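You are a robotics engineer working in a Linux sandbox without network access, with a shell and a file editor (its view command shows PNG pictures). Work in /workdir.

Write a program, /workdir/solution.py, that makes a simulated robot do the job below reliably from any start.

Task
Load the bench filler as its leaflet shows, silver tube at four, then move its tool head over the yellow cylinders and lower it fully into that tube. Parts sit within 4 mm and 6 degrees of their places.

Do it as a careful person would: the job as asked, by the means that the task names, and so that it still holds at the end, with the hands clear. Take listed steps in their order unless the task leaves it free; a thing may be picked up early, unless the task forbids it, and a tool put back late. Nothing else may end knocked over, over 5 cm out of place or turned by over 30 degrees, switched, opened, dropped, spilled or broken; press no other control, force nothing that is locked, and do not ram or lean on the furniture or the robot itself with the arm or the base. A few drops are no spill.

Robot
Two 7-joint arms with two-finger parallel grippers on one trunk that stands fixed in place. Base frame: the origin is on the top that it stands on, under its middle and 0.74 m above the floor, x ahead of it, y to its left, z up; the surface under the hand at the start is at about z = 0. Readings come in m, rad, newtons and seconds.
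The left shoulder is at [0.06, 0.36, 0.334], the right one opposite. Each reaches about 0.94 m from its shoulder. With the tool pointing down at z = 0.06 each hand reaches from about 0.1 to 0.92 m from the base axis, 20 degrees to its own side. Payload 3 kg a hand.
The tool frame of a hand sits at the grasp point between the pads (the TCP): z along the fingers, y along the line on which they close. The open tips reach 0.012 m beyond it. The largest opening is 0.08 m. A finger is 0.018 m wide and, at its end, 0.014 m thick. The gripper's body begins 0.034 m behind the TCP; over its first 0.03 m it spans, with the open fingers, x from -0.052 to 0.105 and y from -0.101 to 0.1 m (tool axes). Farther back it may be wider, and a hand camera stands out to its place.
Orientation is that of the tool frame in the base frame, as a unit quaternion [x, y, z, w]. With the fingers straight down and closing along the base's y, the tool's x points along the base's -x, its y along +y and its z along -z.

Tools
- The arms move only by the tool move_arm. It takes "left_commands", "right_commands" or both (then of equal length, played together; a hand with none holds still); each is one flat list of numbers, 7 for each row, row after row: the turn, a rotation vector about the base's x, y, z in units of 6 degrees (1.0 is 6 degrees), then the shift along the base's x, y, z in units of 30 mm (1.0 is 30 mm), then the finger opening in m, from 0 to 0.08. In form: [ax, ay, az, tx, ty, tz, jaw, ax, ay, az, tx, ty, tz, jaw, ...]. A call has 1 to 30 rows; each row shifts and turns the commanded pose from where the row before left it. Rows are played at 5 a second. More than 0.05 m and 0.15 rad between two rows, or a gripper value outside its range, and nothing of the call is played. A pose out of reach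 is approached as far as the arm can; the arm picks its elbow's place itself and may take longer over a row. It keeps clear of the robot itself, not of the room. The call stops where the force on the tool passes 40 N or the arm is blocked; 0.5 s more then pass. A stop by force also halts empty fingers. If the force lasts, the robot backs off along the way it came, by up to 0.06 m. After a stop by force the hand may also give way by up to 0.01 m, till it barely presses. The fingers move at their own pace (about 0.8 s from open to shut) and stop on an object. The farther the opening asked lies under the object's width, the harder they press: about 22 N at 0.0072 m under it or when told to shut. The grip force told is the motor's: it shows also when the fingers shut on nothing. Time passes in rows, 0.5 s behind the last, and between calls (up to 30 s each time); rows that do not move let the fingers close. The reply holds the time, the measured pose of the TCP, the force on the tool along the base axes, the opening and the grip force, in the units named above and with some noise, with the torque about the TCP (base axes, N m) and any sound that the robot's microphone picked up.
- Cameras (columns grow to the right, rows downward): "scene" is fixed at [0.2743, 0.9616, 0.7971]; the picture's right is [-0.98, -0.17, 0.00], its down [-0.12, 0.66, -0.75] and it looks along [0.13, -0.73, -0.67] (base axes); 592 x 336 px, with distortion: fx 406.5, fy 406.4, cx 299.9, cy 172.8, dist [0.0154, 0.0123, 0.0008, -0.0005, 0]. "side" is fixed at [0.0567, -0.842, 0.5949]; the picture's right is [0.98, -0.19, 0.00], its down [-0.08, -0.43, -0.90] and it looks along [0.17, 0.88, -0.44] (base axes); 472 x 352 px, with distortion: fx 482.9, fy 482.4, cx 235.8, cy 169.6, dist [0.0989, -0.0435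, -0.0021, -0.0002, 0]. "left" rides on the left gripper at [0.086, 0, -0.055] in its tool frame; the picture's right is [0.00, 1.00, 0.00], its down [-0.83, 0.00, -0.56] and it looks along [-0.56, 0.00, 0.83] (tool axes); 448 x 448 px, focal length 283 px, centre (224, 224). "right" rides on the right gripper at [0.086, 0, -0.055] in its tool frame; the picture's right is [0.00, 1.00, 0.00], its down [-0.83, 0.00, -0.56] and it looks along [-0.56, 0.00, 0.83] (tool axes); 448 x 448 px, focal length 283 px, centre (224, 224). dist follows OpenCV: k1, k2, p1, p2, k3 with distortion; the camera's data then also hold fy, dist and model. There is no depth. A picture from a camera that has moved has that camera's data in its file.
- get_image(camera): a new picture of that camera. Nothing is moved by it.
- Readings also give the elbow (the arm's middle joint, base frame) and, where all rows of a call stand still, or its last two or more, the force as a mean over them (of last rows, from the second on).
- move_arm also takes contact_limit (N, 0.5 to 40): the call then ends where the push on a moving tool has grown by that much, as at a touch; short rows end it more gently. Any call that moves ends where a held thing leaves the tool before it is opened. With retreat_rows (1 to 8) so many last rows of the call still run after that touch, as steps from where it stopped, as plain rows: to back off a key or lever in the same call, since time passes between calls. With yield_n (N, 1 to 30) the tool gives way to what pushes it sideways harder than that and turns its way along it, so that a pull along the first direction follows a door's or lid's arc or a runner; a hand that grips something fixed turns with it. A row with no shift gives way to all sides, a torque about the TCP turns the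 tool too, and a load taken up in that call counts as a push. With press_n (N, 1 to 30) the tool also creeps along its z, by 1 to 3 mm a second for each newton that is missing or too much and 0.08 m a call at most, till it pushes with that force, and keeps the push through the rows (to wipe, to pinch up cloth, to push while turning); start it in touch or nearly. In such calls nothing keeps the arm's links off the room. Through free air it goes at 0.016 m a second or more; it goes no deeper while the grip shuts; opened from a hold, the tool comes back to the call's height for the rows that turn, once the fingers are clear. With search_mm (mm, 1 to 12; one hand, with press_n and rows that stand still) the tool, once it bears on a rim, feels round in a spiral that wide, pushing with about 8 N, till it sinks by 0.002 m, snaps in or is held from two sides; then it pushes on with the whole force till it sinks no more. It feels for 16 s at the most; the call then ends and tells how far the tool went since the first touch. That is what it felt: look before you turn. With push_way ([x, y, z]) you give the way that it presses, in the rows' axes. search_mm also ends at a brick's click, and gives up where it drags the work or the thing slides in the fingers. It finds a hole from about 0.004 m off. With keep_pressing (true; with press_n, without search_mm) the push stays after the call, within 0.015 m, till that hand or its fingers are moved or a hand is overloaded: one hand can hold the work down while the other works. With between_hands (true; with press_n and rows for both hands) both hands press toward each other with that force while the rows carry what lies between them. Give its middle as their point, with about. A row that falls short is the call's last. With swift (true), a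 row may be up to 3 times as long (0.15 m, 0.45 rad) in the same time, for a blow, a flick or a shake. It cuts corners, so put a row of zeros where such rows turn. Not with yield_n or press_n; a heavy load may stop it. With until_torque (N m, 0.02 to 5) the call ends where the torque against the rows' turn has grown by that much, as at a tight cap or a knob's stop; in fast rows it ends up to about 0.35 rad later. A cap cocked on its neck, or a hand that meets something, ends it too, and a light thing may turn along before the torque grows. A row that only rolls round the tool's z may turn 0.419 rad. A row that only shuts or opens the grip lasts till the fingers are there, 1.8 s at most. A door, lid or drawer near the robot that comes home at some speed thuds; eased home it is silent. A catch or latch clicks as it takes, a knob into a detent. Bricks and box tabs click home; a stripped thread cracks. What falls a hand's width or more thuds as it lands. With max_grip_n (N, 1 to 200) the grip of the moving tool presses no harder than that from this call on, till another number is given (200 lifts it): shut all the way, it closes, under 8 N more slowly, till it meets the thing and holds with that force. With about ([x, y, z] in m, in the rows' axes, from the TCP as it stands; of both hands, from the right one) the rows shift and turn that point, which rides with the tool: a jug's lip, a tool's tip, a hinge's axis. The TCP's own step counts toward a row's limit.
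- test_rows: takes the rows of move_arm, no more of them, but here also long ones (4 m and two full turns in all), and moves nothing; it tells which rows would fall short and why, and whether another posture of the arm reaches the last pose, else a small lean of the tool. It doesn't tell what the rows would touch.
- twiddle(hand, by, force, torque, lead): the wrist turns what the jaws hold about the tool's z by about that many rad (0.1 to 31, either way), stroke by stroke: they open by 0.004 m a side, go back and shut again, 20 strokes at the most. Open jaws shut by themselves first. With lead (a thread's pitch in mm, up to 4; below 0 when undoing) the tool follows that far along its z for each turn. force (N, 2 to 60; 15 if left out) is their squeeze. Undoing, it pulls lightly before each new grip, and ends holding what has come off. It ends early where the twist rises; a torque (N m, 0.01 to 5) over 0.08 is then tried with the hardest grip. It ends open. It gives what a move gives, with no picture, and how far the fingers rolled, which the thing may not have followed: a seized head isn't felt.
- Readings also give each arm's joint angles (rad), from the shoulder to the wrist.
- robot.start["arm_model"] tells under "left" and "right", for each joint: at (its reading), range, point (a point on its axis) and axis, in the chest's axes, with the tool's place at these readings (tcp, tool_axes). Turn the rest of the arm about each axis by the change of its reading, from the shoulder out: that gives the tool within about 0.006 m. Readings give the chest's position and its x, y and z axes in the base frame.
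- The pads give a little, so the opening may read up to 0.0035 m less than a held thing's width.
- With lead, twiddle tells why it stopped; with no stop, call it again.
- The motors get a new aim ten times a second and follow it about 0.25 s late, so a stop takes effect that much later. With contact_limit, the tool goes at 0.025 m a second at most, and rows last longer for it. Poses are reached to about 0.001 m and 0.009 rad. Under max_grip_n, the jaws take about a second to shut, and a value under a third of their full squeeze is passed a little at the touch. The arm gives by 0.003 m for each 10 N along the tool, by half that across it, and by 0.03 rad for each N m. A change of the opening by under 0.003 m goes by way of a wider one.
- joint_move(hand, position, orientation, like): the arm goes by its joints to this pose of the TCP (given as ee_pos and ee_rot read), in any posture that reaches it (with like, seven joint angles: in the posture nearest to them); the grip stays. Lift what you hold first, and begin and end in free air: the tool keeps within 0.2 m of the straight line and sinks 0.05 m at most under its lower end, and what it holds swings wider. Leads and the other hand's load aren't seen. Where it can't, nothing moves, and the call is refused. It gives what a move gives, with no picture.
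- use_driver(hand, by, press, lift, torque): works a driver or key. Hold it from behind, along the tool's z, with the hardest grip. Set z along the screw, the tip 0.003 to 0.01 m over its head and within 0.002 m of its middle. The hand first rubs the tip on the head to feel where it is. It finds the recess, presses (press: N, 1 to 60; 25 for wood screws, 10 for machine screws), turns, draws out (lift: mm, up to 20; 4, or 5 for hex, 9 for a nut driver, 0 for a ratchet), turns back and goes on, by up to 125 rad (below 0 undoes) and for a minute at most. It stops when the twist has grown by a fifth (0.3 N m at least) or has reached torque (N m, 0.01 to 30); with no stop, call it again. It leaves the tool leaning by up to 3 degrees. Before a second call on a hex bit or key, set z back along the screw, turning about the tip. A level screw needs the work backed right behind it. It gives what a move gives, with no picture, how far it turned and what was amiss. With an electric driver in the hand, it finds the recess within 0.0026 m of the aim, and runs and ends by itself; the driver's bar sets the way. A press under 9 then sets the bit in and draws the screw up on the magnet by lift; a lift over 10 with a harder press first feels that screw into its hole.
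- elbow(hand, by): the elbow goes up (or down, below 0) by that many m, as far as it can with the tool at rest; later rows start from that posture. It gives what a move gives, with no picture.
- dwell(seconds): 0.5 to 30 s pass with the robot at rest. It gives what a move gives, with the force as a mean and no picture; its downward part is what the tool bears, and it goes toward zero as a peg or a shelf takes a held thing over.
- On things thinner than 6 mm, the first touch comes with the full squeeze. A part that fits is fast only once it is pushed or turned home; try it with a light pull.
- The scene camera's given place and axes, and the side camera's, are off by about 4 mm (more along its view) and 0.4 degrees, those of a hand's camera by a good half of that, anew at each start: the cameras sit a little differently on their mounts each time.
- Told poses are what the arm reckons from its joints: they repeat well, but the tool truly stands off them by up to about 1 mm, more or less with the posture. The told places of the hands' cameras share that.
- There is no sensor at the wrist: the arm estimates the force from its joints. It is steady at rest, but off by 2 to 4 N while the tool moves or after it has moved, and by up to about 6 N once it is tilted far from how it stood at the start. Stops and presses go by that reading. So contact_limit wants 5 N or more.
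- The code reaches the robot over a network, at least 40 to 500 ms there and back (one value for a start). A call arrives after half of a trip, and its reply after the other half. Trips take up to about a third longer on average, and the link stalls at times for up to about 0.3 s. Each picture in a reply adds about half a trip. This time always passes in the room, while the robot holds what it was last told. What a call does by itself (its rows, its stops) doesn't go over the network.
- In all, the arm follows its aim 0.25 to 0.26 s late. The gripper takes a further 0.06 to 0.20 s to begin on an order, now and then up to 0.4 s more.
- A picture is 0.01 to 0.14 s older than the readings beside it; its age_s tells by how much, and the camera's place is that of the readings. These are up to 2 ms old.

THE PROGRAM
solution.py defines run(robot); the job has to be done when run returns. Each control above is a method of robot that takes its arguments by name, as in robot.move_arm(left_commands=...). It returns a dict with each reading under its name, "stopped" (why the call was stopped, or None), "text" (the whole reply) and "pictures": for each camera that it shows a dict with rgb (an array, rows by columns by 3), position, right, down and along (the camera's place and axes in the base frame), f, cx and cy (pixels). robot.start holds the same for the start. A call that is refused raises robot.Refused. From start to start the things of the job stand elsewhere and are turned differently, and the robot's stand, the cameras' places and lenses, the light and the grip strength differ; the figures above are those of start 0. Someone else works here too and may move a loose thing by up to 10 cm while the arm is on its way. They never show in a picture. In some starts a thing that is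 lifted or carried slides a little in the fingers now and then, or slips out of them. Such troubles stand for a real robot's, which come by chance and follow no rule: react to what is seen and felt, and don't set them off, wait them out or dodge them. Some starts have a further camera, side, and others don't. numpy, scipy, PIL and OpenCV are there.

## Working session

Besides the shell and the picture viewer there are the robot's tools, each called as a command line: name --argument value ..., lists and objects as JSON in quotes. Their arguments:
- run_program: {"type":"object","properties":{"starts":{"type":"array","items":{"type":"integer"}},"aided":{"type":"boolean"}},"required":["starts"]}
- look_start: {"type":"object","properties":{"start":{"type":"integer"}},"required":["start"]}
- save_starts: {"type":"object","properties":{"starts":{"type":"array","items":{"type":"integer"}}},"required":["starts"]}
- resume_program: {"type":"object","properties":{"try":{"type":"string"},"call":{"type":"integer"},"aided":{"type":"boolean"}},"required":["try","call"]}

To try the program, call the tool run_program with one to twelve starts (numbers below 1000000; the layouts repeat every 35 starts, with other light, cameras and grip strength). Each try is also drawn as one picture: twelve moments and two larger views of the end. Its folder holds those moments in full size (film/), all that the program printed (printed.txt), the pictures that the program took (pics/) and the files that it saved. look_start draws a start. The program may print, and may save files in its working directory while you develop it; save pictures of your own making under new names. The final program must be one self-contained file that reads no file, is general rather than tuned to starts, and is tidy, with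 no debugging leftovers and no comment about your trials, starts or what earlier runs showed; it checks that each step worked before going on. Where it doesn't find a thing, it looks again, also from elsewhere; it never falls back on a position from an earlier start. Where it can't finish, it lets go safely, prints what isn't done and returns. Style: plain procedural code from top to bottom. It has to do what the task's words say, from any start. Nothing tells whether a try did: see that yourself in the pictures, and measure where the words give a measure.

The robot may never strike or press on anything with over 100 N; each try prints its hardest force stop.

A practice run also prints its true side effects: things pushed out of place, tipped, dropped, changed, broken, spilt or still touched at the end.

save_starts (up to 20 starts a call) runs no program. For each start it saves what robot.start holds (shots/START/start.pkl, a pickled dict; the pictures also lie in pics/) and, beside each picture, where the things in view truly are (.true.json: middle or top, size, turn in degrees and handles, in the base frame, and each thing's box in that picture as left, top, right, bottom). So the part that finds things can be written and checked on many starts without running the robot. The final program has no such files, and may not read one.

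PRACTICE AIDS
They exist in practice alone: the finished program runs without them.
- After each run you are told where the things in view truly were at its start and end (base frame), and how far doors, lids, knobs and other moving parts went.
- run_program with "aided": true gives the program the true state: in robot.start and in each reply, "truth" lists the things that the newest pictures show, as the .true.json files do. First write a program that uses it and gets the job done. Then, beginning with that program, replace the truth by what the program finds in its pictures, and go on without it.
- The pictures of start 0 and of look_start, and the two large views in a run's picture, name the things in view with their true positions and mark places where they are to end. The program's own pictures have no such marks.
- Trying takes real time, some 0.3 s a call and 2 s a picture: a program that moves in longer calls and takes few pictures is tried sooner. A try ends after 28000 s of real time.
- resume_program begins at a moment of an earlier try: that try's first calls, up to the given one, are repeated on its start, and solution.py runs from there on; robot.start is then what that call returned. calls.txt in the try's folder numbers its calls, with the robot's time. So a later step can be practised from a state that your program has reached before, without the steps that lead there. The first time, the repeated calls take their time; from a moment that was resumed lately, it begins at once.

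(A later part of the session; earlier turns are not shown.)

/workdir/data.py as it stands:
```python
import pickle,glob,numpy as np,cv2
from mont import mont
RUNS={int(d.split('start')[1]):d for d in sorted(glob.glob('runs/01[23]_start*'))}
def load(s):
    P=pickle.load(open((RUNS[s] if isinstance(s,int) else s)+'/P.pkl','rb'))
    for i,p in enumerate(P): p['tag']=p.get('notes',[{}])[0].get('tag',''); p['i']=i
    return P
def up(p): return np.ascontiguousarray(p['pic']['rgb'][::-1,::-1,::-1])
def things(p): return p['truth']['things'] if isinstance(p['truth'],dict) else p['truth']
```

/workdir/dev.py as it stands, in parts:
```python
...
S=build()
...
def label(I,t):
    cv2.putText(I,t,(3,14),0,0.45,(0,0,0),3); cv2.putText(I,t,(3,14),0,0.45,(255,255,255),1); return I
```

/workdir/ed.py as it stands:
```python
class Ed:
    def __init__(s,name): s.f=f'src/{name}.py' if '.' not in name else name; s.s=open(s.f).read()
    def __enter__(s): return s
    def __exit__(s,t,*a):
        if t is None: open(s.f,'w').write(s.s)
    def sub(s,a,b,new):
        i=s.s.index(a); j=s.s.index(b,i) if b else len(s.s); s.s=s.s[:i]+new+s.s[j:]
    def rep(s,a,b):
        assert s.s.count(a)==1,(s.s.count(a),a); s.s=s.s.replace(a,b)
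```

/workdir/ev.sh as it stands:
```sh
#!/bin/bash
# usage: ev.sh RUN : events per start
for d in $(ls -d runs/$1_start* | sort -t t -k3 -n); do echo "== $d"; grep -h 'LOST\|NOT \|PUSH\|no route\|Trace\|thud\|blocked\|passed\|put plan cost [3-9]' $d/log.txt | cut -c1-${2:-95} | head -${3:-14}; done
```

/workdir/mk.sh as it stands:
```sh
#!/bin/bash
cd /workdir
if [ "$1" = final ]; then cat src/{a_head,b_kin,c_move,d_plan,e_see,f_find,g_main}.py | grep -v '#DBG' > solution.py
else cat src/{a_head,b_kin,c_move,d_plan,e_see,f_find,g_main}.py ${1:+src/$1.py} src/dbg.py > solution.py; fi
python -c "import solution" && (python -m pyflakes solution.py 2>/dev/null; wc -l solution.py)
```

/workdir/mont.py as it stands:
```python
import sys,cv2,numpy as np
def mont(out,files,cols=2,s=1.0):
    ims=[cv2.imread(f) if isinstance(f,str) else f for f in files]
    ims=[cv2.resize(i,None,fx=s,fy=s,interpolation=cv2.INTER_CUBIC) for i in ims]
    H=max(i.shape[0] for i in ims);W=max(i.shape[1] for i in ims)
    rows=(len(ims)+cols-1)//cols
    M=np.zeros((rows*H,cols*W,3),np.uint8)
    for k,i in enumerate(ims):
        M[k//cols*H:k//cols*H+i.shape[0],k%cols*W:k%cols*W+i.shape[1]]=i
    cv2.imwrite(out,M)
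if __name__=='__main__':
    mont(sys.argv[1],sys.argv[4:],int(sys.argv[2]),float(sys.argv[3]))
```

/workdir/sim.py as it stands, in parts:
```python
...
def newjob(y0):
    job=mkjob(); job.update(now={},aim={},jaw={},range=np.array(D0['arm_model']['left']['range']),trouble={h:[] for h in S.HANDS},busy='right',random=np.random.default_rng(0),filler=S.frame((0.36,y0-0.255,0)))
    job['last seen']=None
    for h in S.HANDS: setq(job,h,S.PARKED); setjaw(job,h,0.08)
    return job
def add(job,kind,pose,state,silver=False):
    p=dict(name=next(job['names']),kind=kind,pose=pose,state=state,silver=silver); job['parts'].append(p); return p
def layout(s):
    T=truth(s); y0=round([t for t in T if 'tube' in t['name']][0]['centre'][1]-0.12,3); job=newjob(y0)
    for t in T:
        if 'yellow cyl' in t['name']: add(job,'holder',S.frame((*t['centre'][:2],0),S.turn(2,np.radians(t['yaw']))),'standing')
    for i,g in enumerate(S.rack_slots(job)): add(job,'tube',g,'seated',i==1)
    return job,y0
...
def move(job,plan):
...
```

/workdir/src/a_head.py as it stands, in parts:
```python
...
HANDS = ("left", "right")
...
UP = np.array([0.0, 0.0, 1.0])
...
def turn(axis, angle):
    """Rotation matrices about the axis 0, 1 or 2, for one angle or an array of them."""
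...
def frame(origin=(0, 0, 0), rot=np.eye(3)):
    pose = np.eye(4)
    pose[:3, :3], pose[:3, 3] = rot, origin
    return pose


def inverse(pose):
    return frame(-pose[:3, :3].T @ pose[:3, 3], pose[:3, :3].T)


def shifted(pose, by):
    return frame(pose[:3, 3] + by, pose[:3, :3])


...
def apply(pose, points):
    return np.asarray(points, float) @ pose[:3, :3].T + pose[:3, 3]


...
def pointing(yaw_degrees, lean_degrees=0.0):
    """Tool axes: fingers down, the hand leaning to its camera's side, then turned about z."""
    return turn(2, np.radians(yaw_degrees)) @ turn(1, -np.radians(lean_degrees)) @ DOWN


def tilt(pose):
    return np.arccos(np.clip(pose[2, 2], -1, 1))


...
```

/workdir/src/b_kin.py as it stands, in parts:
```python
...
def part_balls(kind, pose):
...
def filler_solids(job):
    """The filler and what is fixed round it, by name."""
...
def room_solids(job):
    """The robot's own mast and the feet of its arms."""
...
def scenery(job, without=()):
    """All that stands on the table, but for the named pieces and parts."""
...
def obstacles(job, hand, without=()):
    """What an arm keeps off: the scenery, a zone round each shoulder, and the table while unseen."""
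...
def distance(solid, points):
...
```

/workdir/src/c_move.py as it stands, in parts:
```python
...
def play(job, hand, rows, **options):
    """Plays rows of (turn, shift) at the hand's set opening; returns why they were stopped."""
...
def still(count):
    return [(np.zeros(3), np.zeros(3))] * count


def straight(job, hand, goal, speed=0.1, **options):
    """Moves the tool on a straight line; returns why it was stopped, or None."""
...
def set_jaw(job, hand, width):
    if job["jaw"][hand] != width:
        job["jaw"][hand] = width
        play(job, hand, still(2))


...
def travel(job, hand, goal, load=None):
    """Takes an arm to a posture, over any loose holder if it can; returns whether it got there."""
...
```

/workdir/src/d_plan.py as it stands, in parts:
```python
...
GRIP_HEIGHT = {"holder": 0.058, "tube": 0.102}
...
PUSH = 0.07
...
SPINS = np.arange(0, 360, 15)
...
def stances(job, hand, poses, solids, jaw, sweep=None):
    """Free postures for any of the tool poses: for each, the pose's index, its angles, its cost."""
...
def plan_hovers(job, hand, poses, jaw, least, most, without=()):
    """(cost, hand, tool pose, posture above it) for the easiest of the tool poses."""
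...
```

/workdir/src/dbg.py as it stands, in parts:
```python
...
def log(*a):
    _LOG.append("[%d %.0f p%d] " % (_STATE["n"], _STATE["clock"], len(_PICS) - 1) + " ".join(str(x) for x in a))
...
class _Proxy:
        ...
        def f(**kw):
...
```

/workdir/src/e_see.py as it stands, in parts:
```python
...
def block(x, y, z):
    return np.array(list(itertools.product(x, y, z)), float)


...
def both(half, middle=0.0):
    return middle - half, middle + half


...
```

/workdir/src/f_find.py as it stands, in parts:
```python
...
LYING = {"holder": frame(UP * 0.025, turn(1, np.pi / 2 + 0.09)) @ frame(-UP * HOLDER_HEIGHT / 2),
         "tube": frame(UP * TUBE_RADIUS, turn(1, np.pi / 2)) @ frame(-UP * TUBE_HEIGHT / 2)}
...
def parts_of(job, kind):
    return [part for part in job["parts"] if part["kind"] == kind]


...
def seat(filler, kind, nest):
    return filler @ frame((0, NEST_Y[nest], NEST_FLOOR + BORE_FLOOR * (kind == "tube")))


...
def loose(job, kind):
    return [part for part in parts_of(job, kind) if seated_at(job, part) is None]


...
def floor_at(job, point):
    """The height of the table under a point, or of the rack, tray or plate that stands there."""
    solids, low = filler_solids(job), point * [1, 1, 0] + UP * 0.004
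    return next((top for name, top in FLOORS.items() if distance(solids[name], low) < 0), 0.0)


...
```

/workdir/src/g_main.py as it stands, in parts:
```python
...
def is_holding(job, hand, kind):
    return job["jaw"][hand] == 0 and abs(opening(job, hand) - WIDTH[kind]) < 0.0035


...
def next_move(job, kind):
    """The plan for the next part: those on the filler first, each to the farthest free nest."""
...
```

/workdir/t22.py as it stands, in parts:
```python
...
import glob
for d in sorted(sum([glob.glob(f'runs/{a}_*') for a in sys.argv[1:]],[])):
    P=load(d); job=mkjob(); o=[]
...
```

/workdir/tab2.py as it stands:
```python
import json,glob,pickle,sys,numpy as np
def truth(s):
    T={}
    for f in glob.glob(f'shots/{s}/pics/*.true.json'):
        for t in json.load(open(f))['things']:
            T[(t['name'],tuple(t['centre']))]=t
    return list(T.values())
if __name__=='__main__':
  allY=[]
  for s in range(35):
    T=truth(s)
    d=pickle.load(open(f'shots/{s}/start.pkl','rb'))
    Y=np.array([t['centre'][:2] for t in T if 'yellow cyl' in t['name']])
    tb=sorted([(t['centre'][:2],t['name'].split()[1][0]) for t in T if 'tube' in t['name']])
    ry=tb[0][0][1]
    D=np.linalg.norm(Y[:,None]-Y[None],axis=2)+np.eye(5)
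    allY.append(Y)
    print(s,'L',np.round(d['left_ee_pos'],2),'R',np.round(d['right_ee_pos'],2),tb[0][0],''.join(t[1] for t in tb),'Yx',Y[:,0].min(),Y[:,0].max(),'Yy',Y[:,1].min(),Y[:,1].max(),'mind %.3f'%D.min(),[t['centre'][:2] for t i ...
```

```bash
cd /workdir; python -c "import mujoco; print(mujoco.__version__)" 2>&1 | tail -1
cat > t_route.py <<'EOF'
from sim import *
from multiprocessing import Pool
def plot(job,paths,title):
    I=np.full((420,330,3),255,np.uint8); F=S.inverse(job['filler'])
    px=lambda p:(int(150+ p[0]*560),int(290-p[1]*560))
    for n,(T,h,r) in list(S.filler_solids(job).items())+[(0,s) for s in S.room_solids(job)]:
        c=S.apply(F@S.inverse(T),S.block(S.both(h[0]+r),S.both(h[1]+r),S.both(h[2]))); cv2.polylines(I,[cv2.convexHull(np.array([px(p) for p in c]))],True,(170,170,170),1)
    for P in paths:
        P=S.apply(F,P)
        for a,b in zip(P,P[1:]):
            k=int(np.clip((a[2]-.1)/.15,0,1)*255); cv2.line(I,px(a),px(b),(255-k,0,k),1,cv2.LINE_AA)
    return label(I,title)
def one(s):
    job,y0=layout(s); out=[f'{s} y0={y0}']; t=time.time(); paths=[]
    for n,p in zip(S.NEST_Y,S.parts_of(job,'holder')): p['pose']=S.seat(job['filler'],'holder',n); p['state']='seated'
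    for i,p in enumerate(S.parts_of(job,'tube')): p['silver']=i==s%5
    while S.loose(job,'tube'):
        plan=S.next_move(job,'tube')
        if not plan: out.append('NOPLAN'); break
        out.append(move(job,plan)); paths.append(job['path'])
    return ' | '.join(out)+f' {time.time()-t:.0f}s',plot(job,paths,out[0])
if __name__=='__main__':
    R_=Pool(2).map(one,[int(a) for a in sys.argv[1:]])
    for r in R_: print(r[0])
    mont('v/a.png',[r[1] for r in R_],3,1)
EOF
python - <<'EOF'
from sim import *
print({s:layout(s)[1] for s in range(14)})
EOF
```

```text
3.10.0
{0: 0.4, 1: 0.45, 2: 0.45, 3: 0.55, 4: 0.45, 5: 0.45, 6: 0.35, 7: 0.45, 8: 0.45, 9: 0.45, 10: 0.5, 11: 0.45, 12: 0.4, 13: 0.4}
```

```bash
cd /workdir; OMP_NUM_THREADS=1 python t_route.py 6 0 1 2 10 3
```

```text
6 y0=0.35 | l2.0(45,-10)>-15 r10 n2 z20 | l1.9(45,-20)>15 r10 n3 z21 | l1.7(45,-20)>30 r10 n4 z22 | l0.7(45,-20)>15 r10 n3 z14 | l4.6(-15,10)>105 r10 n3 z25 11s
0 y0=0.4 | l1.9(-45,0)>-105 r10 n3 z24 | l2.4(45,-20)>15 r10 n4 z20 | l1.6(120,-20)>30 r10 n5 z17 | l1.1(60,-20)>30 r10 n3 z23 | l1.7(-150,20)>135 r10 n3 z17 10s
1 y0=0.45 | l2.3(-45,10)>-60 r10 n3 z24 | l1.4(-30,-10)>-120 r10 n3 z32 | l1.3(120,-20)>45 r10 n3 z23 | l0.7(75,-20)>30 r10 n3 z16 | l1.9(-135,20)>135 r10 n4 z33 12s
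2 y0=0.45 | l2.0(45,-20)>-30 r10 n3 z18 | l1.7(-45,10)>-75 r10 n4 z23 | l1.3(-30,-10)>-60 r10 n5 z22 | l0.7(75,-20)>30 r10 n3 z16 | l1.9(-135,20)>135 r10 n4 z33 11s
10 y0=0.5 | l2.6(135,-20)>30 r10 n2 z46 | l0.9(45,-10)>-45 r10 n4 z19 | l1.1(120,-20)>30 r10 n4 z14 | l0.9(90,-20)>15 r10 n3 z20 | l2.1(-135,20)>135 r10 n3 z15 11s
3 y0=0.55 | l2.5(135,-20)>45 r10 n3 z46 | l1.1(120,-20)>30 r10 n3 z16 | l1.2(135,-20)>30 r10 n3 z32 | l0.7(75,-20)>30 r10 n3 z16 | l2.3(-90,20)>135 r10 n3 z33 11s
```

View /workdir/v/a.png

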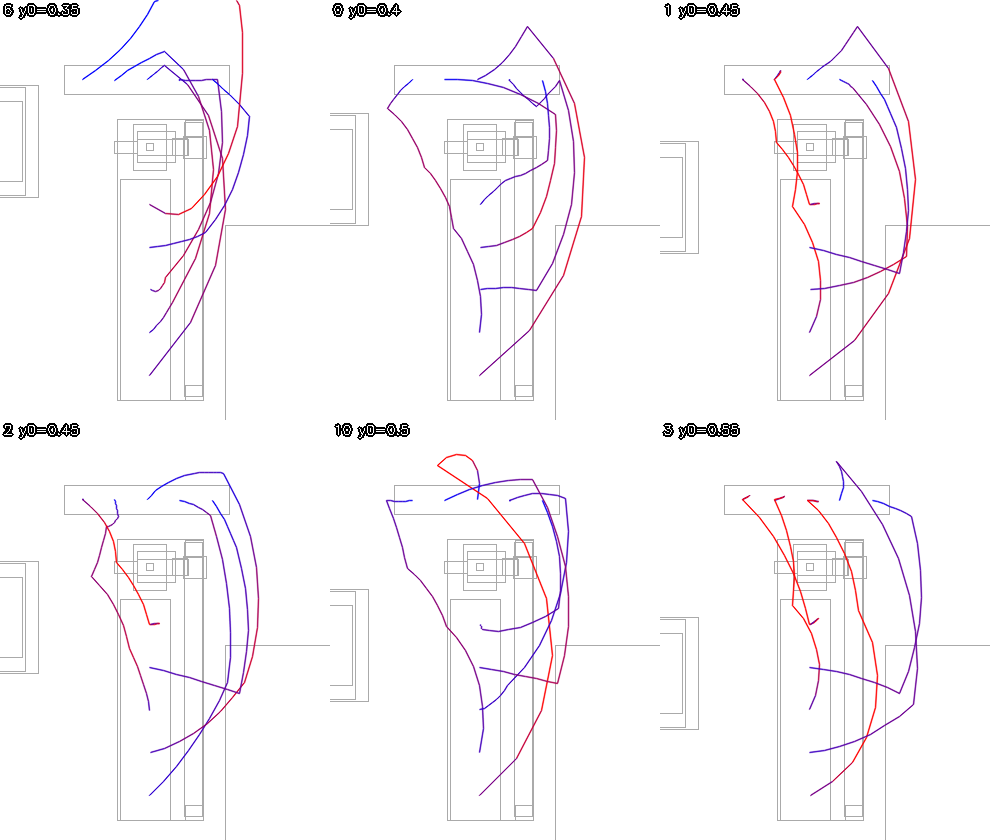

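```bash
cd /workdir; cat t_lie.py; cat > p2.py <<'EOF'
from ed import Ed
with Ed('d_plan') as e:
    e.rep('''    for hand, lean in itertools.product(HANDS, leans):
        solids = obstacles(job, hand, [part["name"]])
        grips = [frame(UP * GRIP_HEIGHT[kind], pointing(spin, lean)) for spin in SPINS]
''','''    heights = [GRIP_HEIGHT[kind]] + LOWER_GRIPS[kind] * bool(tilt(target) > 1)
    for hand, lean, height in itertools.product(HANDS, leans, heights):
        solids = obstacles(job, hand, [part["name"]])
        grips = [frame(UP * height, pointing(spin, lean)) for spin in SPINS]
''')
    e.rep('''WIDTH = {''','''LOWER_GRIPS = {"holder": [0.03], "tube": [0.058, 0.014]}
WIDTH = {''')
EOF
grep -h 'LOST' -B7 runs/018_start2/log.txt | cut -c1-150 | tail -12; grep -h 'locate tube lying' runs/018_start2/log.txt | head -3
```

```text
from sim import *
from multiprocessing import Pool
kind=sys.argv[1]; N=int(sys.argv[2])
def scene(k):
    rng=np.random.default_rng(k); y0=rng.choice([.35,.4,.45,.45,.5,.55]); job=newjob(y0); F=job['filler']; n=int(rng.integers(5))
    if kind=='holder':
        for i,g in enumerate(S.rack_slots(job)): add(job,'tube',g,'seated',i==1)
        for i in range(n): add(job,'holder',S.seat(F,'holder',i+1),'seated')
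    else:
        for i in range(5): add(job,'holder',S.seat(F,'holder',i+1),'seated')
        for i in range(n): add(job,'tube',S.seat(F,'tube',5-i),'seated',i==1)
    sol=S.scenery(job)
    while True:
        p=(rng.uniform(0.12,0.36),y0-0.255+(rng.uniform(-0.35,0.2) if kind=='holder' else rng.uniform(-0.25,0.4)),0)
        pose=S.frame(p,S.turn(2,rng.uniform(-np.pi,np.pi)))@S.LYING[kind]; b=S.part_balls(kind,pose)
        if min((S.distance(s,b[:,:3])-b[:,3]).min() for s in sol)>-0.001: break
    part=add(job,kind,pose,'lying',kind=='tube' and n==1); return job,part,y0
def one(k):
    job,part,y0=scene(k); pose=part['pose']; t=time.time(); out=[]
    while S.loose(job,kind) and len(out)<4:
        plan=S.next_move(job,kind)
        if not plan: out.append('NOPLAN'); break
        out.append(move(job,plan) if 'target' in plan else 'push'); out+=[] if 'target' in plan or reach(job,plan) else ['NOREACH']
        if 'way' in plan: part['pose']=S.shifted(part['pose'],plan['way'])
    return k,y0,S.middle_of(kind,pose)[:2],np.degrees(np.arctan2(pose[1,2],pose[0,2])),out,time.time()-t
if __name__=='__main__':
    R_=Pool(2).map(one,range(N),1); from collections import Counter
    print(Counter((len(r[4]),'NO' in ''.join(r[4]),'push' in r[4]) for r in R_),'time',np.percentile([r[5] for r in R_],[50,90,100]).round(0))
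    for r in R_:
        if 'NO' in ''.join(r[4]) or len(sys.argv)>3: print(r[0],r[1],r[2].round(2),round(r[3]),r[4])
[269 435 p48]   forget tube 9 [0.4711 0.5706 0.0623]
[270 436 p48] TEXT move_arm stopped in row 6 (left hand): the held thing left the tool; the commanded pose is now the measured one ['stopped in row 6 
[270 436 p48] LOST tube [0.4708 0.5703 0.1919] 0.0
--
[315 516 p56]   locate tube seated 0.83 true [0.239, 0.57, 0.063] err [-0.4 -0.4 -0.7] tilt 0.0/0 yaw 0.0
[315 516 p56]   adjust [-0.4 -0.4  0. ] [-0.  0. -0.]
[318 522 p56]   forget tube 5 [0.2386 0.5696 0.0623]
[319 523 p56] put plan cost 0.87 [ 1.   -0.66 -0.85  2.74 -0.65  1.31 -3.27]
[320 526 p56]  jm left [0.1175 0.5335 0.2868] qerr 0.004
[321 530 p56] TEXT joint_move stopped (left hand): the held thing left the tool; the commanded pose is now the measured one ['heard: thud', 'stopped (
[321 530 p56]  jm left [0.2735 0.2703 0.3413] qerr 0.003
[321 530 p56] LOST tube [0.2733 0.27   0.3413] 0.0
[324 532 p57]   locate tube lying 0.83 true [0.272, 0.389, 0.013] err [-0.4 -0.4 -0. ] tilt 90.0/90 yaw 0.0
[337 591 p58]   locate tube lying 0.40 true [0.36, 0.269, 0.086] err [-42.4  -8.4 -51. ] tilt 90.0/0 yaw 0.0
[337 591 p58]   locate tube lying 0.43 true [0.36, 0.194, 0.086] err [-42.    3.7 -51. ] tilt 90.0/0 yaw 0.0
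```

```bash
cd /workdir; python p2.py; cat > t_map.py <<'EOF'
from sim import *
from multiprocessing import Pool
XS=np.arange(-0.21,0.3,0.03); YS=np.arange(0.45,-0.16,-0.05)
def pickable(job,pose):
    src=S.shifted(pose,S.UP*0.004)
    for hand in S.HANDS:
        sol=S.obstacles(job,hand)
        for h in(0.102,0.058,0.014):
            poses=[src@S.frame(S.UP*h,S.pointing(sp,l)) for sp in(0,180) for l in(-90,-75,-60,-30,0,20,35,45,55,90)]
            poses=[p for p in poses if p[2,2]<0.1]
            if len(S.stances(job,hand,poses,sol,0.042,S.UP*0.07)[0]): return hand
def one(a):
    y0,y=a; job=newjob(y0); F=job['filler']; row=''
    for i in range(5): add(job,'holder',S.seat(F,'holder',i+1),'seated')
    sol=S.scenery(job)
    for x in XS:
        n=k=0
        for hd in np.radians(np.arange(0,180,22.5)):
            p=S.apply(F,(x,y,0)); p[2]=S.floor_at(job,p)
            pose=S.frame(p,S.turn(2,hd))@S.LYING['tube']; b=S.part_balls('tube',pose)
            if min((S.distance(s,b[:,:3])-b[:,3]).min() for s in sol)<-0.002: continue
            n+=1; k+=bool(pickable(job,pose))
        row+='  .' if not n else ' ##' if k==n else '%3d'%(10*k//n)
    return '%5.2f'%y+row
if __name__=='__main__':
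    with Pool(2) as P:
        M=[P.map(one,[(y0,y) for y in YS]) for y0 in(0.35,0.45,0.55)]
    print(' |'.join(['     '+''.join('%3d'%round(100*x) for x in XS)]*3))
    for r in zip(*M): print(' |'.join(r))
EOF
time OMP_NUM_THREADS=1 python t_map.py
```

```text
     -21-18-15-12 -9 -6 -3  0  3  6  9 12 15 18 21 24 27 |     -21-18-15-12 -9 -6 -3  0  3  6  9 12 15 18 21 24 27 |     -21-18-15-12 -9 -6 -3  0  3  6  9 12 15 18 21 24 27
 0.45 ## ## ## ## ## ## ## ## ## ## ## ## ## ## ## ## ## | 0.45 ## ## ## ## ## ## ## ## ## ## ## ## ## ## ## ## ## | 0.45 ## ## ## ## ## ## ## ## ## ## ## ## ## ## ## ## ##
 0.40  8  6 ## ## ## ## ## ## ## ## ## ##  . ## ## ## ## | 0.40 ## ## ## ## ## ## ## ## ## ## ## ##  . ## ## ## ## | 0.40 ## ## ## ## ## ## ## ## ## ## ## ##  . ## ## ## ##
 0.35  2  0  8 ## ## ##  7  7  8 ## ## ##  .  8 ## ## ## | 0.35 ## ## ## ## ## ##  7  7  8 ## ## ##  .  8 ## ## ## | 0.35 ## ## ## ## ##  8  7  7  8 ## ## ##  .  8 ## ## ##
 0.30  0  0  3  4  0  .  0  0  0  .  .  0 ##  8 ## ## ## | 0.30  8 ##  8 ##  0  .  0  0  0  .  .  0 ##  8 ## ## ## | 0.30 ## ## ## ##  0  .  0  0  0  .  .  0 ##  8 ## ## ##
 0.25  0  0  1  0  0  .  0  0  0  0 ##  0  6  8 ## ## ## | 0.25  2  5  6  8  3  .  0  0  0  0 ##  0  6  8 ## ## ## | 0.25 ## ## ## ##  3  .  2  0  0  0 ##  0  6  8 ## ## ##
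 0.20  0  2  3  3  0  .  .  .  .  0  0  0  2  5  7  7  7 | 0.20  0  2  3  2  0  .  .  .  .  0  0  0  2  6  8  8  7 | 0.20  8 ## ## ##  3  .  .  .  .  0  0  0  2  6  8  8  7
 0.15  4  7  8  8  0  .  .  .  .  0  0  0  3  0  0  0  0 | 0.15  0  0  2  3  0  .  .  .  .  0  0  0  3  0  0  0  0 | 0.15  2  5  8  8  3  .  .  .  .  0  0  0  3  0  0  0  0
 0.10  8 ## ## ##  0  .  .  .  .  0  0  0  .  .  .  .  . | 0.10  0  2  5  5  0  .  .  .  .  0  0  0  .  .  .  .  . | 0.10  0  2  5  5  0  .  .  .  .  0  0  0  .  .  .  .  .
 0.05 ## ## ##  8  0  .  .  .  .  0  0  0  .  .  .  .  . | 0.05  4  7  8  8  0  .  .  .  .  0  0  0  .  .  .  .  . | 0.05  0  0  3  5  0  .  .  .  .  0  0  0  .  .  .  .  .
 0.00 ## ## ## ##  0  .  .  .  .  0  0  0  .  .  .  .  . | 0.00 ## ## ## ##  0  .  .  .  .  0  0  0  .  .  .  .  . | 0.00  0  4  5  7  0  .  .  .  .  0  0  0  .  .  .  .  .
-0.05 ## ## ## ##  3  .  .  .  .  0  0  0  .  .  .  .  . |-0.05 ## ## ## ##  0  .  .  .  .  0  0  0  .  .  .  .  . |-0.05  4  7  8  8  0  .  .  .  .  0  0  0  .  .  .  .  .
-0.10 ## ## ## ##  0  .  .  .  .  0  0  0  .  .  .  .  . |-0.10 ## ## ## ##  0  .  .  .  .  0  0  0  .  .  .  .  . |-0.10 ## ## ## ##  0  .  .  .  .  0  0  0  .  .  .  .  .
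-0.15 ## ## ## ##  6  .  .  .  .  .  .  0  .  .  .  .  . |-0.15 ## ## ## ##  3  .  .  .  .  .  .  0  .  .  .  .  . |-0.15 ## ## ## ##  3  .  .  .  .  .  .  0  .  .  .  .  .
real	0m42.682s
user	1m16.203s
sys	0m0.284s
```

```bash
cd /workdir; cat > src/exp6.py <<'EOF'

# ---- experiment: let each tube go once somewhere on its way, to practise the recovery
_put, _dropped = put, []
def put(job, hand, part, target):
    if part["kind"] == "tube" and part["state"] == "seated" and len(_dropped) < 5 and is_holding(job, hand, "tube"):
        rng = np.random.default_rng(int(job["now"]["clock"] * 1000))
        for _ in range(20):
            u = rng.uniform()
            if u < 0.2: spot = (rng.uniform(-0.12, 0.12), 0.37, 0.09)
            elif u < 0.7: spot = (rng.uniform(-0.14, -0.11), rng.uniform(-0.05, 0.37), 0.09)
            else: spot = (rng.uniform(-0.1, 0), rng.uniform(-0.15, 0.15), 0.11)
            poses = [job["filler"] @ frame(spot, turn(2, np.radians(s))) @ inverse(part["grip"]) for s in SPINS]
            options = plan_hovers(job, hand, poses, 0.04, 0.001, 0.001)
            if options and travel(job, hand, options[0][3], part_balls("tube", part["grip"])):
                log("DROP", np.round(spot, 3), job["filler"][:3, 3])
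                play(job, hand, still(1)); job["jaw"][hand] = 0.032
                straight(job, hand, shifted(job["aim"][hand], np.array([0, -0.01, 0])), 0.05)
                set_jaw(job, hand, 0); _dropped.append(spot)
                break
    return _put(job, hand, part, target)
EOF
./mk.sh exp6; sed -i 's/LOST\\|/DROP\\|LOST\\|/' ev.sh
```

```text
1917 solution.py
```

run_program --starts '[6,0,1,3]' --aided true

```text
start 6: the program ran to its end; ended at 2316 s after 1093 calls; force stops 2, the hardest at 40 N; side effects: bf tube1 on the floor; picture: runs/019_start6/film.png
truly, at the start (base frame, m): small yellow cylinder middle [0.235, -0.109, 0.035], turned 3.0 degrees; short black tube middle [0.239, 0.47, 0.063], turned -90.0 degrees; small yellow cylinder middle [0.219, -0.222, 0.035], turned 163.0 degrees; short black tube middle [0.471, 0.47, 0.063], turned -90.0 degrees; small yellow cylinder middle [0.343, -0.175, 0.035], turned -91.0 degrees; short black tube middle [0.355, 0.47, 0.063], turned -90.0 degrees; small yellow cylinder middle [0.324, -0.282, 0.035], turned -113.0 degrees; short silver tube middle [0.297, 0.47, 0.063], turned -90.0 degrees; small yellow cylinder middle [0.428, -0.194, 0.035], turned -97.0 degrees; short black tube middle [0.413, 0.47, 0.063], turned -90.0 degrees; filler leaflet middle [0.59, -0.053, 0.133], turned -91.0 degrees; yellow hose plug middle [0.375, -0.47, 0.008], turned -90.0 degrees; yellow hose plug middle [0.375, -0.39, 0.008], turned -90.0 degrees; blue hose plug middle [0.375, -0.53, 0.008], turned -90.0 degrees; yellow air hose middle [0.27, -0.43, 0.003]; blue hose plug middle [0.375, -0.61, 0.008], turned -90.0 degrees
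truly, at the end (base frame, m): small yellow cylinder middle [0.361, 0.247, 0.051], turned 90.0 degrees; short black tube middle [0.36, 0.096, 0.086], turned 170.0 degrees; small yellow cylinder middle [0.36, 0.019, 0.051], turned -90.0 degrees; short black tube middle [-0.217, 0.083, -0.727], turned 179.0 degrees; small yellow cylinder middle [0.359, 0.171, 0.051], turned 90.0 degrees; short black tube middle [0.361, -0.058, 0.086], turned 154.0 degrees; small yellow cylinder middle [0.36, -0.057, 0.051], turned -90.0 degrees; short silver tube middle [0.36, 0.02, 0.086], turned -120.0 degrees; small yellow cylinder middle [0.361, 0.096, 0.051], turned 0.0 degrees; short black tube middle [0.184, 0.408, 0.013], turned -68.0 degrees; filler tool head middle [0.361, 0.35, 0.249], slid to 0.0 (shut 0.0, open 0.04)
truly, parts that move: filler tool head slides from 0 (shut) to 40 (open) mm: 0 at the start, 0 to 0 on the way, 0 at the end; filler carriage slides from 0 (shut) to 407 (open) mm: 0 at the start, 0 to 0 on the way, 0 at the end
Not done: setting the tubes into the holders; sliding the head to four; lowering the head into the silver tube

start 0: the program ran to its end; ended at 4460 s after 1446 calls; force stops 4, the hardest at 40 N; side effects: none; picture: runs/019_start0/film.png
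truly, at the start (base frame, m): small yellow cylinder middle [0.234, -0.029, 0.035], turned -133.0 degrees; short black tube middle [0.239, 0.52, 0.063], turned -90.0 degrees; small yellow cylinder middle [0.166, -0.184, 0.035], turned -36.0 degrees; short black tube middle [0.471, 0.52, 0.063], turned -90.0 degrees; small yellow cylinder middle [0.348, -0.165, 0.035], turned -67.0 degrees; short black tube middle [0.355, 0.52, 0.063], turned -90.0 degrees; small yellow cylinder middle [0.333, -0.257, 0.035], turned 77.0 degrees; short silver tube middle [0.297, 0.52, 0.063], turned -90.0 degrees; small yellow cylinder middle [0.432, -0.17, 0.035], turned -88.0 degrees; short black tube middle [0.413, 0.52, 0.063], turned -90.0 degrees; filler carriage middle [0.415, 0.4, 0.182], slid to 0.0 (shut 0.0, open 0.407); filler tool head middle [0.361, 0.4, 0.249], slid to 0.0 (shut 0.0, open 0.04); yellow hose plug middle [0.375, -0.34, 0.008], turned -90.0 degrees; yellow hose plug middle [0.375, -0.42, 0.008], turned -90.0 degrees; blue hose plug middle [0.375, -0.48, 0.008], turned -90.0 degrees; yellow air hose middle [0.27, -0.38, 0.003]
truly, at the end (base frame, m): small yellow cylinder middle [0.36, 0.297, 0.051], turned -90.0 degrees; short black tube middle [-0.038, 0.861, 0.013], turned -34.0 degrees; small yellow cylinder middle [0.361, 0.069, 0.051], turned 90.0 degrees; short black tube middle [0.361, -0.007, 0.086], turned -176.0 degrees; small yellow cylinder middle [0.36, 0.221, 0.051], turned 0.0 degrees; short black tube middle [0.361, 0.146, 0.086], turned 103.0 degrees; small yellow cylinder middle [0.36, -0.007, 0.051], turned 90.0 degrees; short silver tube middle [0.227, 0.358, 0.013], turned 0.0 degrees; small yellow cylinder middle [0.361,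 0.145, 0.051], turned 0.0 degrees; short black tube middle [0.36, 0.222, 0.086], turned -166.0 degrees; filler tool head middle [0.361, 0.4, 0.249], slid to 0.0 (shut 0.0, open 0.04); filler carriage middle [0.415, 0.4, 0.182], slid to 0.0 (shut 0.0, open 0.407)
truly, parts that move: filler carriage slides from 0 (shut) to 407 (open) mm: 0 at the start, 0 to 0 on the way, 0 at the end; filler tool head slides from 0 (shut) to 40 (open) mm: 0 at the start, 0 to 0 on the way, 0 at the end
Not done: setting the tubes into the holders; sliding the head to four; lowering the head into the silver tube

start 1: the program ran to its end; ended at 1108 s after 534 calls; force stops 0; side effects: none; picture: runs/019_start1/film.png
truly, at the start (base frame, m): small yellow cylinder middle [0.178, -0.073, 0.035], turned 80.0 degrees; short black tube middle [0.239, 0.57, 0.063], turned -90.0 degrees; small yellow cylinder middle [0.229, -0.179, 0.035], turned 109.0 degrees; short black tube middle [0.471, 0.57, 0.063], turned -90.0 degrees; small yellow cylinder middle [0.241, 0.051, 0.035], turned -131.0 degrees; short black tube middle [0.355, 0.57, 0.063], turned -90.0 degrees; small yellow cylinder middle [0.388, -0.211, 0.035], turned -164.0 degrees; short silver tube middle [0.297, 0.57, 0.063], turned -90.0 degrees; small yellow cylinder middle [0.348, -0.08, 0.035], turned 39.0 degrees; short black tube middle [0.413, 0.57, 0.063], turned -90.0 degrees; filler tool head middle [0.361, 0.45, 0.249], slid to 0.0 (shut 0.0, open 0.04); filler carriage middle [0.415, 0.45, 0.182], slid to 0.0 (shut 0.0, open 0.407); yellow hose plug middle [0.375, -0.37, 0.008], turned -90.0 degrees; yellow hose plug middle [0.375, -0.29, 0.008], turned -90.0 degrees; blue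 hose plug middle [0.375, -0.43, 0.008], turned -90.0 degrees; hose chart middle [0.624, -0.54, 0.133], turned -90.0 degrees
truly, at the end (base frame, m): small yellow cylinder middle [0.36, 0.195, 0.051], turned 180.0 degrees; short black tube middle [0.181, 0.357, 0.013], turned 126.0 degrees; small yellow cylinder middle [0.361, 0.119, 0.051], turned -179.0 degrees; short black tube middle [0.277, 0.504, 0.013], turned 117.0 degrees; small yellow cylinder middle [0.36, 0.347, 0.051], turned 0.0 degrees; short black tube middle [0.359, 0.043, 0.086], turned -62.0 degrees; small yellow cylinder middle [0.36, 0.043, 0.051], turned -90.0 degrees; short silver tube middle [0.165, 0.434, 0.013], turned -3.0 degrees; small yellow cylinder middle [0.36, 0.27, 0.051], turned 0.0 degrees; short black tube middle [0.36, 0.195, 0.086], turned 175.0 degrees; filler tool head middle [0.361, 0.45, 0.249], slid to 0.0 (shut 0.0, open 0.04); filler carriage middle [0.415, 0.45, 0.182], slid to 0.0 (shut 0.0, open 0.407)
truly, parts that move: filler tool head slides from 0 (shut) to 40 (open) mm: 0 at the start, 0 to 0 on the way, 0 at the end; filler carriage slides from 0 (shut) to 407 (open) mm: 0 at the start, 0 to 0 on the way, 0 at the end
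Not done: setting the tubes into the holders; sliding the head to four; lowering the head into the silver tube

start 3: the program ran to its end; ended at 2296 s after 977 calls; force stops 0; side effects: bf tube1 on the floor; picture: runs/019_start3/film.png
truly, at the start (base frame, m): small yellow cylinder middle [0.082, 0.204, 0.035], turned -112.0 degrees; short black tube middle [0.239, 0.67, 0.063], turned -90.0 degrees; small yellow cylinder middle [0.166, 0.02, 0.035], turned -126.0 degrees; short black tube middle [0.471, 0.67, 0.063], turned -90.0 degrees; small yellow cylinder middle [0.298, -0.018, 0.035], turned -108.0 degrees; short black tube middle [0.355, 0.67, 0.063], turned -90.0 degrees; small yellow cylinder middle [0.384, -0.098, 0.035], turned 4.0 degrees; short silver tube middle [0.297, 0.67, 0.063], turned -90.0 degrees; small yellow cylinder middle [0.429, 0.0, 0.035], turned -84.0 degrees; short black tube middle [0.413, 0.67, 0.063], turned -90.0 degrees; filler tool head middle [0.361, 0.55, 0.249], slid to 0.0 (shut 0.0, open 0.04); filler carriage middle [0.415, 0.55, 0.182], slid to 0.0 (shut 0.0, open 0.407); filler leaflet middle [0.606, 0.164, 0.133], turned -88.0 degrees; hose chart middle [0.624, -0.44, 0.133], turned -90.0 degrees; yellow hose plug middle [0.375, -0.19, 0.008], turned -90.0 degrees; yellow hose plug middle [0.375, -0.27, 0.008], turned -90.0 degrees
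truly, at the end (base frame, m): small yellow cylinder middle [0.361, 0.144, 0.051], turned -180.0 degrees; short black tube middle [0.359, 0.447, 0.086], turned -166.0 degrees; small yellow cylinder middle [0.359, 0.294, 0.051], turned -90.0 degrees; short black tube middle [-0.207, 0.566, -0.727], turned 12.0 degrees; small yellow cylinder middle [0.36, 0.371, 0.051], turned -90.0 degrees; short black tube middle [0.317, 0.586, 0.019], turned 164.0 degrees; small yellow cylinder middle [0.36, 0.219, 0.051], turned 90.0 degrees; short silver tube middle [0.359, 0.219, 0.086], turned -55.0 degrees; small yellow cylinder middle [0.36, 0.447, 0.051], turned 0.0 degrees; short black tube middle [0.36, 0.143, 0.086], turned 76.0 degrees; filler tool head middle [0.361, 0.55, 0.249], slid to 0.0 (shut 0.0, open 0.04); filler carriage middle [0.415, 0.55, 0.182], slid to 0.0 (shut 0.0, open 0.407)
truly, parts that move: filler tool head slides from 0 (shut) to 40 (open) mm: 0 at the start, 0 to 0 on the way, 0 at the end; filler carriage slides from 0 (shut) to 407 (open) mm: 0 at the start, 0 to 0 on the way, 0 at the end
Not done: setting the tubes into the holders; sliding the head to four; lowering the head into the silver tube
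```

```bash
cd /workdir; cat > tr.py <<'EOF'
# tube story of a run: events and true tube moves
import sys,re,glob
from data import *
for d in sorted(sum([glob.glob(f'runs/{a}') for a in sys.argv[1].split(',')],[])):
    P=load(d); ev=[]; last={}; kind=sys.argv[2] if len(sys.argv)>2 else 'tube'
    seen=[]
    for p in P:
        for t in things(p) if p['truth'] else []:
            if ('tube' if kind=='tube' else 'yellow cyl') in t['name'] and (t['tilt']>4 or t['centre'][2]<0.06 and kind=='tube'):
                c=np.array(t['centre'])
                if not any(np.abs(c-s).max()<0.012 for s in seen): seen.append(c); ev.append((p['n']+.5,f"p{p['i']} at {(100*c).round().astype(int).tolist()} t{t['tilt']}".replace(', ',',')))
    for l in open(d+'/log.txt'):
        m=re.match(r'\[(\d+) (\d+) p-?\d+\] +(DROP|PUSH|NOT GRIPPED|no route|LOST|CARRY '+kind+'|TEXT.*force|Trace)(.*)',l)
        if not m: continue
        k,r=m[3],m[4]; f=[float(x) for x in re.findall(r'-?\d+\.\d*',r)]; cm=lambda v:str([round(100*x) for x in v]).replace(', ',',')
        s={'DROP':lambda:'\n DROP'+cm([f[0]+f[3],f[1]+f[4]]),'PUSH':lambda:f'PUSH{r.split()[1][0]}{f[0]:.0f}'+cm(f[1:3])+cm(f[7:9]),'CARRY '+kind:lambda:f'CARRY{r.split()[1][0]}{f[0]:.0f}'+cm(f[1:4])+'>'+cm(f[7:10])}.get(k,lambda:k[:12].replace('TEXT','FORCE')+'@'+m[1])()
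        ev.append((int(m[1]),s))
    out=[]
    for _,s in sorted(ev,key=lambda e:e[0]):
        if s not in out[-3:]: out.append(s)
    print('==',d,'; '.join(out))
EOF
python tr.py '019*'
```

```text
== runs/019_start0 FORCE move_ar@64; FORCE move_ar@88; FORCE move_ar@137; FORCE move_ar@160; CARRYl1[36,52,11]>[36,-1,3]; 
 DROP[32,6]; LOST@188; CARRYl4[16,6,2]>[36,14,3]; p35 at [21,6,1] t90; FORCE move_ar@211; CARRYl1[41,52,11]>[36,-1,3]; 
 DROP[26,16]; LOST@233; CARRYl1[47,52,11]>[36,-1,3]; p41 at [26,16,6] t0; 
 DROP[31,51]; LOST@252; CARRYl2[24,52,11]>[36,-1,3]; p43 at [40,53,5] t90; 
 DROP[34,51]; LOST@270; p45 at [-4,86,1] t90; p45 at [68,65,1] t90; CARRYl1[30,52,11]>[36,7,3]; 
 DROP[23,49]; LOST@362; p68 at [23,36,1] t90; PUSHl1[71,66][-7,-2]; FORCE joint_m@443; FORCE joint_m@444; PUSHl2[71,66][-7,-2]; FORCE joint_m@450; PUSHl2[31,10][0,-7]; FORCE joint_m@543; p111 at [62,64,1] t90; CARRYl1[61,60,2]>[36,-1,3]; FORCE move_ar@636; CARRYl1[26,16,10]>[36,22,3]; FORCE move_ar@658; PUSHr9[30,13][0,7]; PUSHl8[51,3][-1,7]; PUSHl7[51,3][-1,7]; CARRYl3[40,44,15]>[20,-1,1]; NOT GRIPPED@1155
== runs/019_start1 FORCE move_ar@141; FORCE move_ar@164; CARRYl2[35,57,11]>[36,4,3]; 
 DROP[30,11]; LOST@194; CARRYl2[16,9,2]>[36,4,3]; p35 at [21,10,1] t90; CARRYr2[16,9,2]>[36,4,3]; CARRYl2[30,57,11]>[36,12,3]; 
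 DROP[24,55]; LOST@246; CARRYl1[41,57,11]>[36,20,3]; p41 at [22,44,1] t90; 
 DROP[29,12]; LOST@268; CARRYl1[47,57,11]>[36,20,3]; p43 at [29,12,6] t0; 
 DROP[23,50]; LOST@289; CARRYl1[24,57,11]>[36,20,3]; p45 at [28,50,1] t90; p45 at [17,43,1] t90; 
 DROP[34,17]; LOST@309; PUSHr8[31,19][0,-7]; p47 at [28,12,1] t90; p47 at [26,12,6] t0; CARRYl1[26,12,10]>[36,20,3]; FORCE move_ar@359; CARRYl4[17,48,2]>[36,12,3]; PUSHr8[29,19][-1,-7]; p58 at [28,5,1] t90; PUSHl3[28,13][-1,-7]; CARRYl1[28,-6,2]>[36,35,3]; p61 at [28,-2,1] t90; LOST@421; p63 at [18,36,1] t90; CARRYl4[17,48,2]>[36,12,3]
== runs/019_start3 FORCE move_ar@56; FORCE move_ar@82; FORCE move_ar@106; FORCE move_ar@130; CARRYl2[36,67,11]>[36,14,3]; 
 DROP[25,67]; LOST@193; CARRYl1[41,67,11]>[36,14,3]; p32 at [32,59,2] t90; 
 DROP[31,16]; LOST@212; CARRYl3[17,16,2]>[36,14,3]; p34 at [21,16,1] t90; CARRYl3[16,16,2]>[36,14,3]; FORCE move_ar@245; CARRYl1[30,67,11]>[36,22,3]; 
 DROP[23,50]; LOST@267; p41 at [23,50,6] t0; CARRYl1[47,67,11]>[36,30,3]; 
 DROP[35,33]; LOST@309; p48 at [-21,57,-73] t90; CARRYl1[24,67,11]>[36,30,3]; 
 DROP[30,42]; LOST@401; p71 at [25,26,1] t90; CARRYl3[23,50,10]>[36,22,3]; FORCE move_ar@504; CARRYr5[25,27,2]>[26,5,1]; p117 at [23,10,11] t90; p118 at [23,10,8] t90; FORCE move_ar@595; CARRYr4[21,13,2]>[36,45,3]; p119 at [23,9,1] t90; PUSHl7[29,60][7,-2]; PUSHl9[31,36][0,-7]
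== runs/019_start6 FORCE move_ar@78; FORCE move_ar@103; FORCE move_ar@131; FORCE move_ar@154; CARRYl1[35,47,11]>[36,-6,3]; 
 DROP[22,17]; LOST@183; p34 at [22,17,6] t0; CARRYr1[22,17,10]>[36,-6,3]; FORCE move_ar@212; CARRYl2[30,47,11]>[36,2,3]; 
 DROP[22,6]; LOST@233; CARRYl2[41,47,11]>[36,10,3]; p41 at [23,5,6] t0; 
 DROP[27,21]; LOST@255; CARRYl0[23,5,10]>[36,2,3]; p43 at [18,41,1] t90; FORCE move_ar@277; CARRYl1[47,47,11]>[36,10,3]; FORCE joint_m@292; FORCE joint_m@293; 
 DROP[35,2]; LOST@298; p49 at [-22,8,-73] t90; CARRYl4[24,47,11]>[36,17,3]; 
 DROP[36,47]; LOST@382; CARRYl2[35,60,2]>[36,10,3]; p67 at [35,56,1] t90; p70 at [36,10,16] t7; FORCE move_ar@407; FORCE move_ar@412; FORCE move_ar@421; FORCE move_ar@427; p75 at [24,48,18] t8; p76 at [24,48,14] t8; FORCE move_ar@440; FORCE move_ar@445; FORCE move_ar@454; FORCE move_ar@463; p82 at [30,48,17] t8; p83 at [30,48,14] t8; FORCE move_ar@474; FORCE move_ar@479; FORCE move_ar@488; FORCE move_ar@497; CARRYl2[30,47,11]>[36,10,3]; FORCE move_ar@522; PUSHl8[32,8][-1,7]; PUSHl8[31,8][0,7]; PUSHr8[31,8][0,7]; CARRYl2[30,12,6]>[36,25,3]
```

```bash
cd /workdir; grep -h '^\[29[0-4] ' runs/019_start6/log.txt | cut -c1-190; grep -h '^\[44[2-4] \|^\[450 \|^\[54[23] ' runs/019_start0/log.txt | cut -c1-150; grep -h 'held share\|down\|adjust' runs/019_start6/log.txt | sed -n '/^\[39/,/^\[42/p' | cut -c1-150; grep -h 'move_arm stopped' runs/019_start6/log.txt | head -1 | cut -c1-200;  grep -h ' down ' runs/019_start[01]/log.txt | cut -c1-80 | head -12
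```

```text
[290 432 p48]   forget tube 9 [0.4705 0.4706 0.0628]
[292 437 p48] TEXT joint_move stopped (left hand): the force on the tool passed its limit at 40 N (the readings are from after the stop); the commanded pose is now the measured one ['stopped
[292 437 p48]  jm left [0.6422 0.4054 0.2604] qerr 0.051
[293 438 p48] TEXT joint_move stopped (left hand): the force on the tool passed its limit at 40 N (the readings are from after the stop); the commanded pose is now the measured one ['stopped
[293 438 p48]  jm left [0.3816 0.4825 0.2348] qerr 1.532
[294 441 p48]  jm left [0.4126 0.1355 0.2451] qerr 0.013
[443 1064 p89] TEXT joint_move stopped (left hand): the force on the tool passed its limit at 40 N (the readings are from after the stop); the command
[443 1064 p89]  jm left [0.7086 0.6555 0.0905] qerr 0.047
[443 1064 p89] PUSH tube left cost 1.13 [0.7086 0.6555 0.0305] [ 0.4   0.13 -0.91] [-0.0667 -0.0212  0.    ] [-0.84  0.77  0.38  1.81 -0.69  0.21  0.3
[444 1084 p89] TEXT joint_move stopped (left hand): the force on the tool passed its limit at 40 N (the readings are from after the stop); the command
[444 1084 p89]  jm left [0.7086 0.6555 0.0905] qerr 0.562
[444 1084 p89] PUSH tube left cost 1.21 [0.7086 0.6555 0.0305] [ 0.4   0.13 -0.91] [-0.0667 -0.0212  0.    ] [-0.05  0.77 -0.36  1.78  0.91  0.28 -0.7
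[450 1153 p89] TEXT joint_move stopped (left hand): the force on the tool passed its limit at 40 N (the readings are from after the stop); the command
[450 1153 p89]  jm left [0.7086 0.6555 0.0905] qerr 0.137
[450 1153 p89] PUSH tube left cost 1.72 [0.7085 0.6566 0.0305] [ 0.41 -0.09 -0.91] [-0.0667 -0.0212  0.    ] [-1.18  0.96  0.78  1.75 -0.71  0.4  -0.3
[542 1510 p110]   forget tube 25 [0.6146 0.6254 0.013 ]
[543 1512 p110] TEXT joint_move stopped (left hand): the force on the tool passed its limit at 40 N (the readings are from after the stop); the comman
[543 1512 p110]  jm left [0.5788 0.6873 0.265 ] qerr 1.006
[392 660 p68]   adjust [-0.1  1.4  0.6] [ 3.9  0.1 -0.2]
[401 680 p69]   held share 0.91 change [ -6.6 -10.2 -10.9] [-5.1  2.7 -1.7] true [0.36, 0.096, 0.184] err [-3.5 -5.7 -9.5] tilt 5.9/1 yaw 0.0
[405 683 p70]   held share 0.92 change [-0.  -0.  -0.4] [-0. -0. -0.] true [0.364, 0.101, 0.163] err [-3.7 -5.1 -9.6] tilt 0.2/7 yaw 0.0
[407 687 p70]   down [ 1.3  0.3 48.1] [ 0.  -0.5  2.9]
[410 689 p71]   held share 0.94 change [-0.  -0.2 -0.1] [-0.  0.  0.] true [0.363, 0.101, 0.163] err [ -3.3  -5.  -10.2] tilt 0.2/7 yaw 0.0
[413 710 p71]   down [ 1.4 -4.2 43.8] [-2.4 -0.2  7.9]
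[416 712 p72]   held share 0.99 change [-1.9 -5.   3.9] [-1.5  0.9  1.6] true [0.364, 0.098, 0.166] err [ -4.   -9.7 -10. ] tilt 1.5/10 yaw 0.0
[419 714 p73]   held share 0.99 change [-0.  -0.   0.2] [ 0.  0. -0.] true [0.364, 0.105, 0.162] err [-4.3 -9.6 -9.6] tilt 0.2/11 yaw 0.0
[422 735 p73]   down [ 0.1  1.6 44. ] [-0.9 -2.   6.4]
[78 103 p16] TEXT move_arm stopped in row 5 (right hand): the force on the tool changed by as much as was asked; the commanded pose now lies on the row's line, as far along as the tool got ["stopped i
[64 114 p14]   down [ 0.2  0.1 -0.2] [ 0.1 -4.7  0.9]
[88 156 p18]   down [-0.1  0.4 -0.2] [-1.2 -5.1 -0.6]
[112 197 p22]   down [ 0.1  0.2 -0.3] [-1.6 -2.4  1.1]
[137 246 p26]   down [ 0.3 -0.4  0.4] [1.3 1.6 2.4]
[160 288 p30]   down [ 0.4  0.2 -0.2] [0.5 1.7 1.5]
[211 395 p38]   down [ 0.1 -0.2  0.2] [3.7 3.1 1.9]
[636 1790 p134]   down [ 0.7 -0.1  0.6] [2.7 2.8 2. ]
[658 1834 p138]   down [-0.4  0.1 -0. ] [2.5 0.  2.2]
[56 87 p12]   down [ 0.3  0.1 -0.6] [ 1.6 -0.2  4.4]
[93 146 p18]   down [0.3 0.  0.1] [ 1.5 -1.   4.2]
[115 178 p22]   down [ 0.1  0.2 -0.3] [ 1.3 -1.4  4.4]
[141 219 p26]   down [-0.1  0.2 -0.3] [-0.2  1.3  0.9]
```

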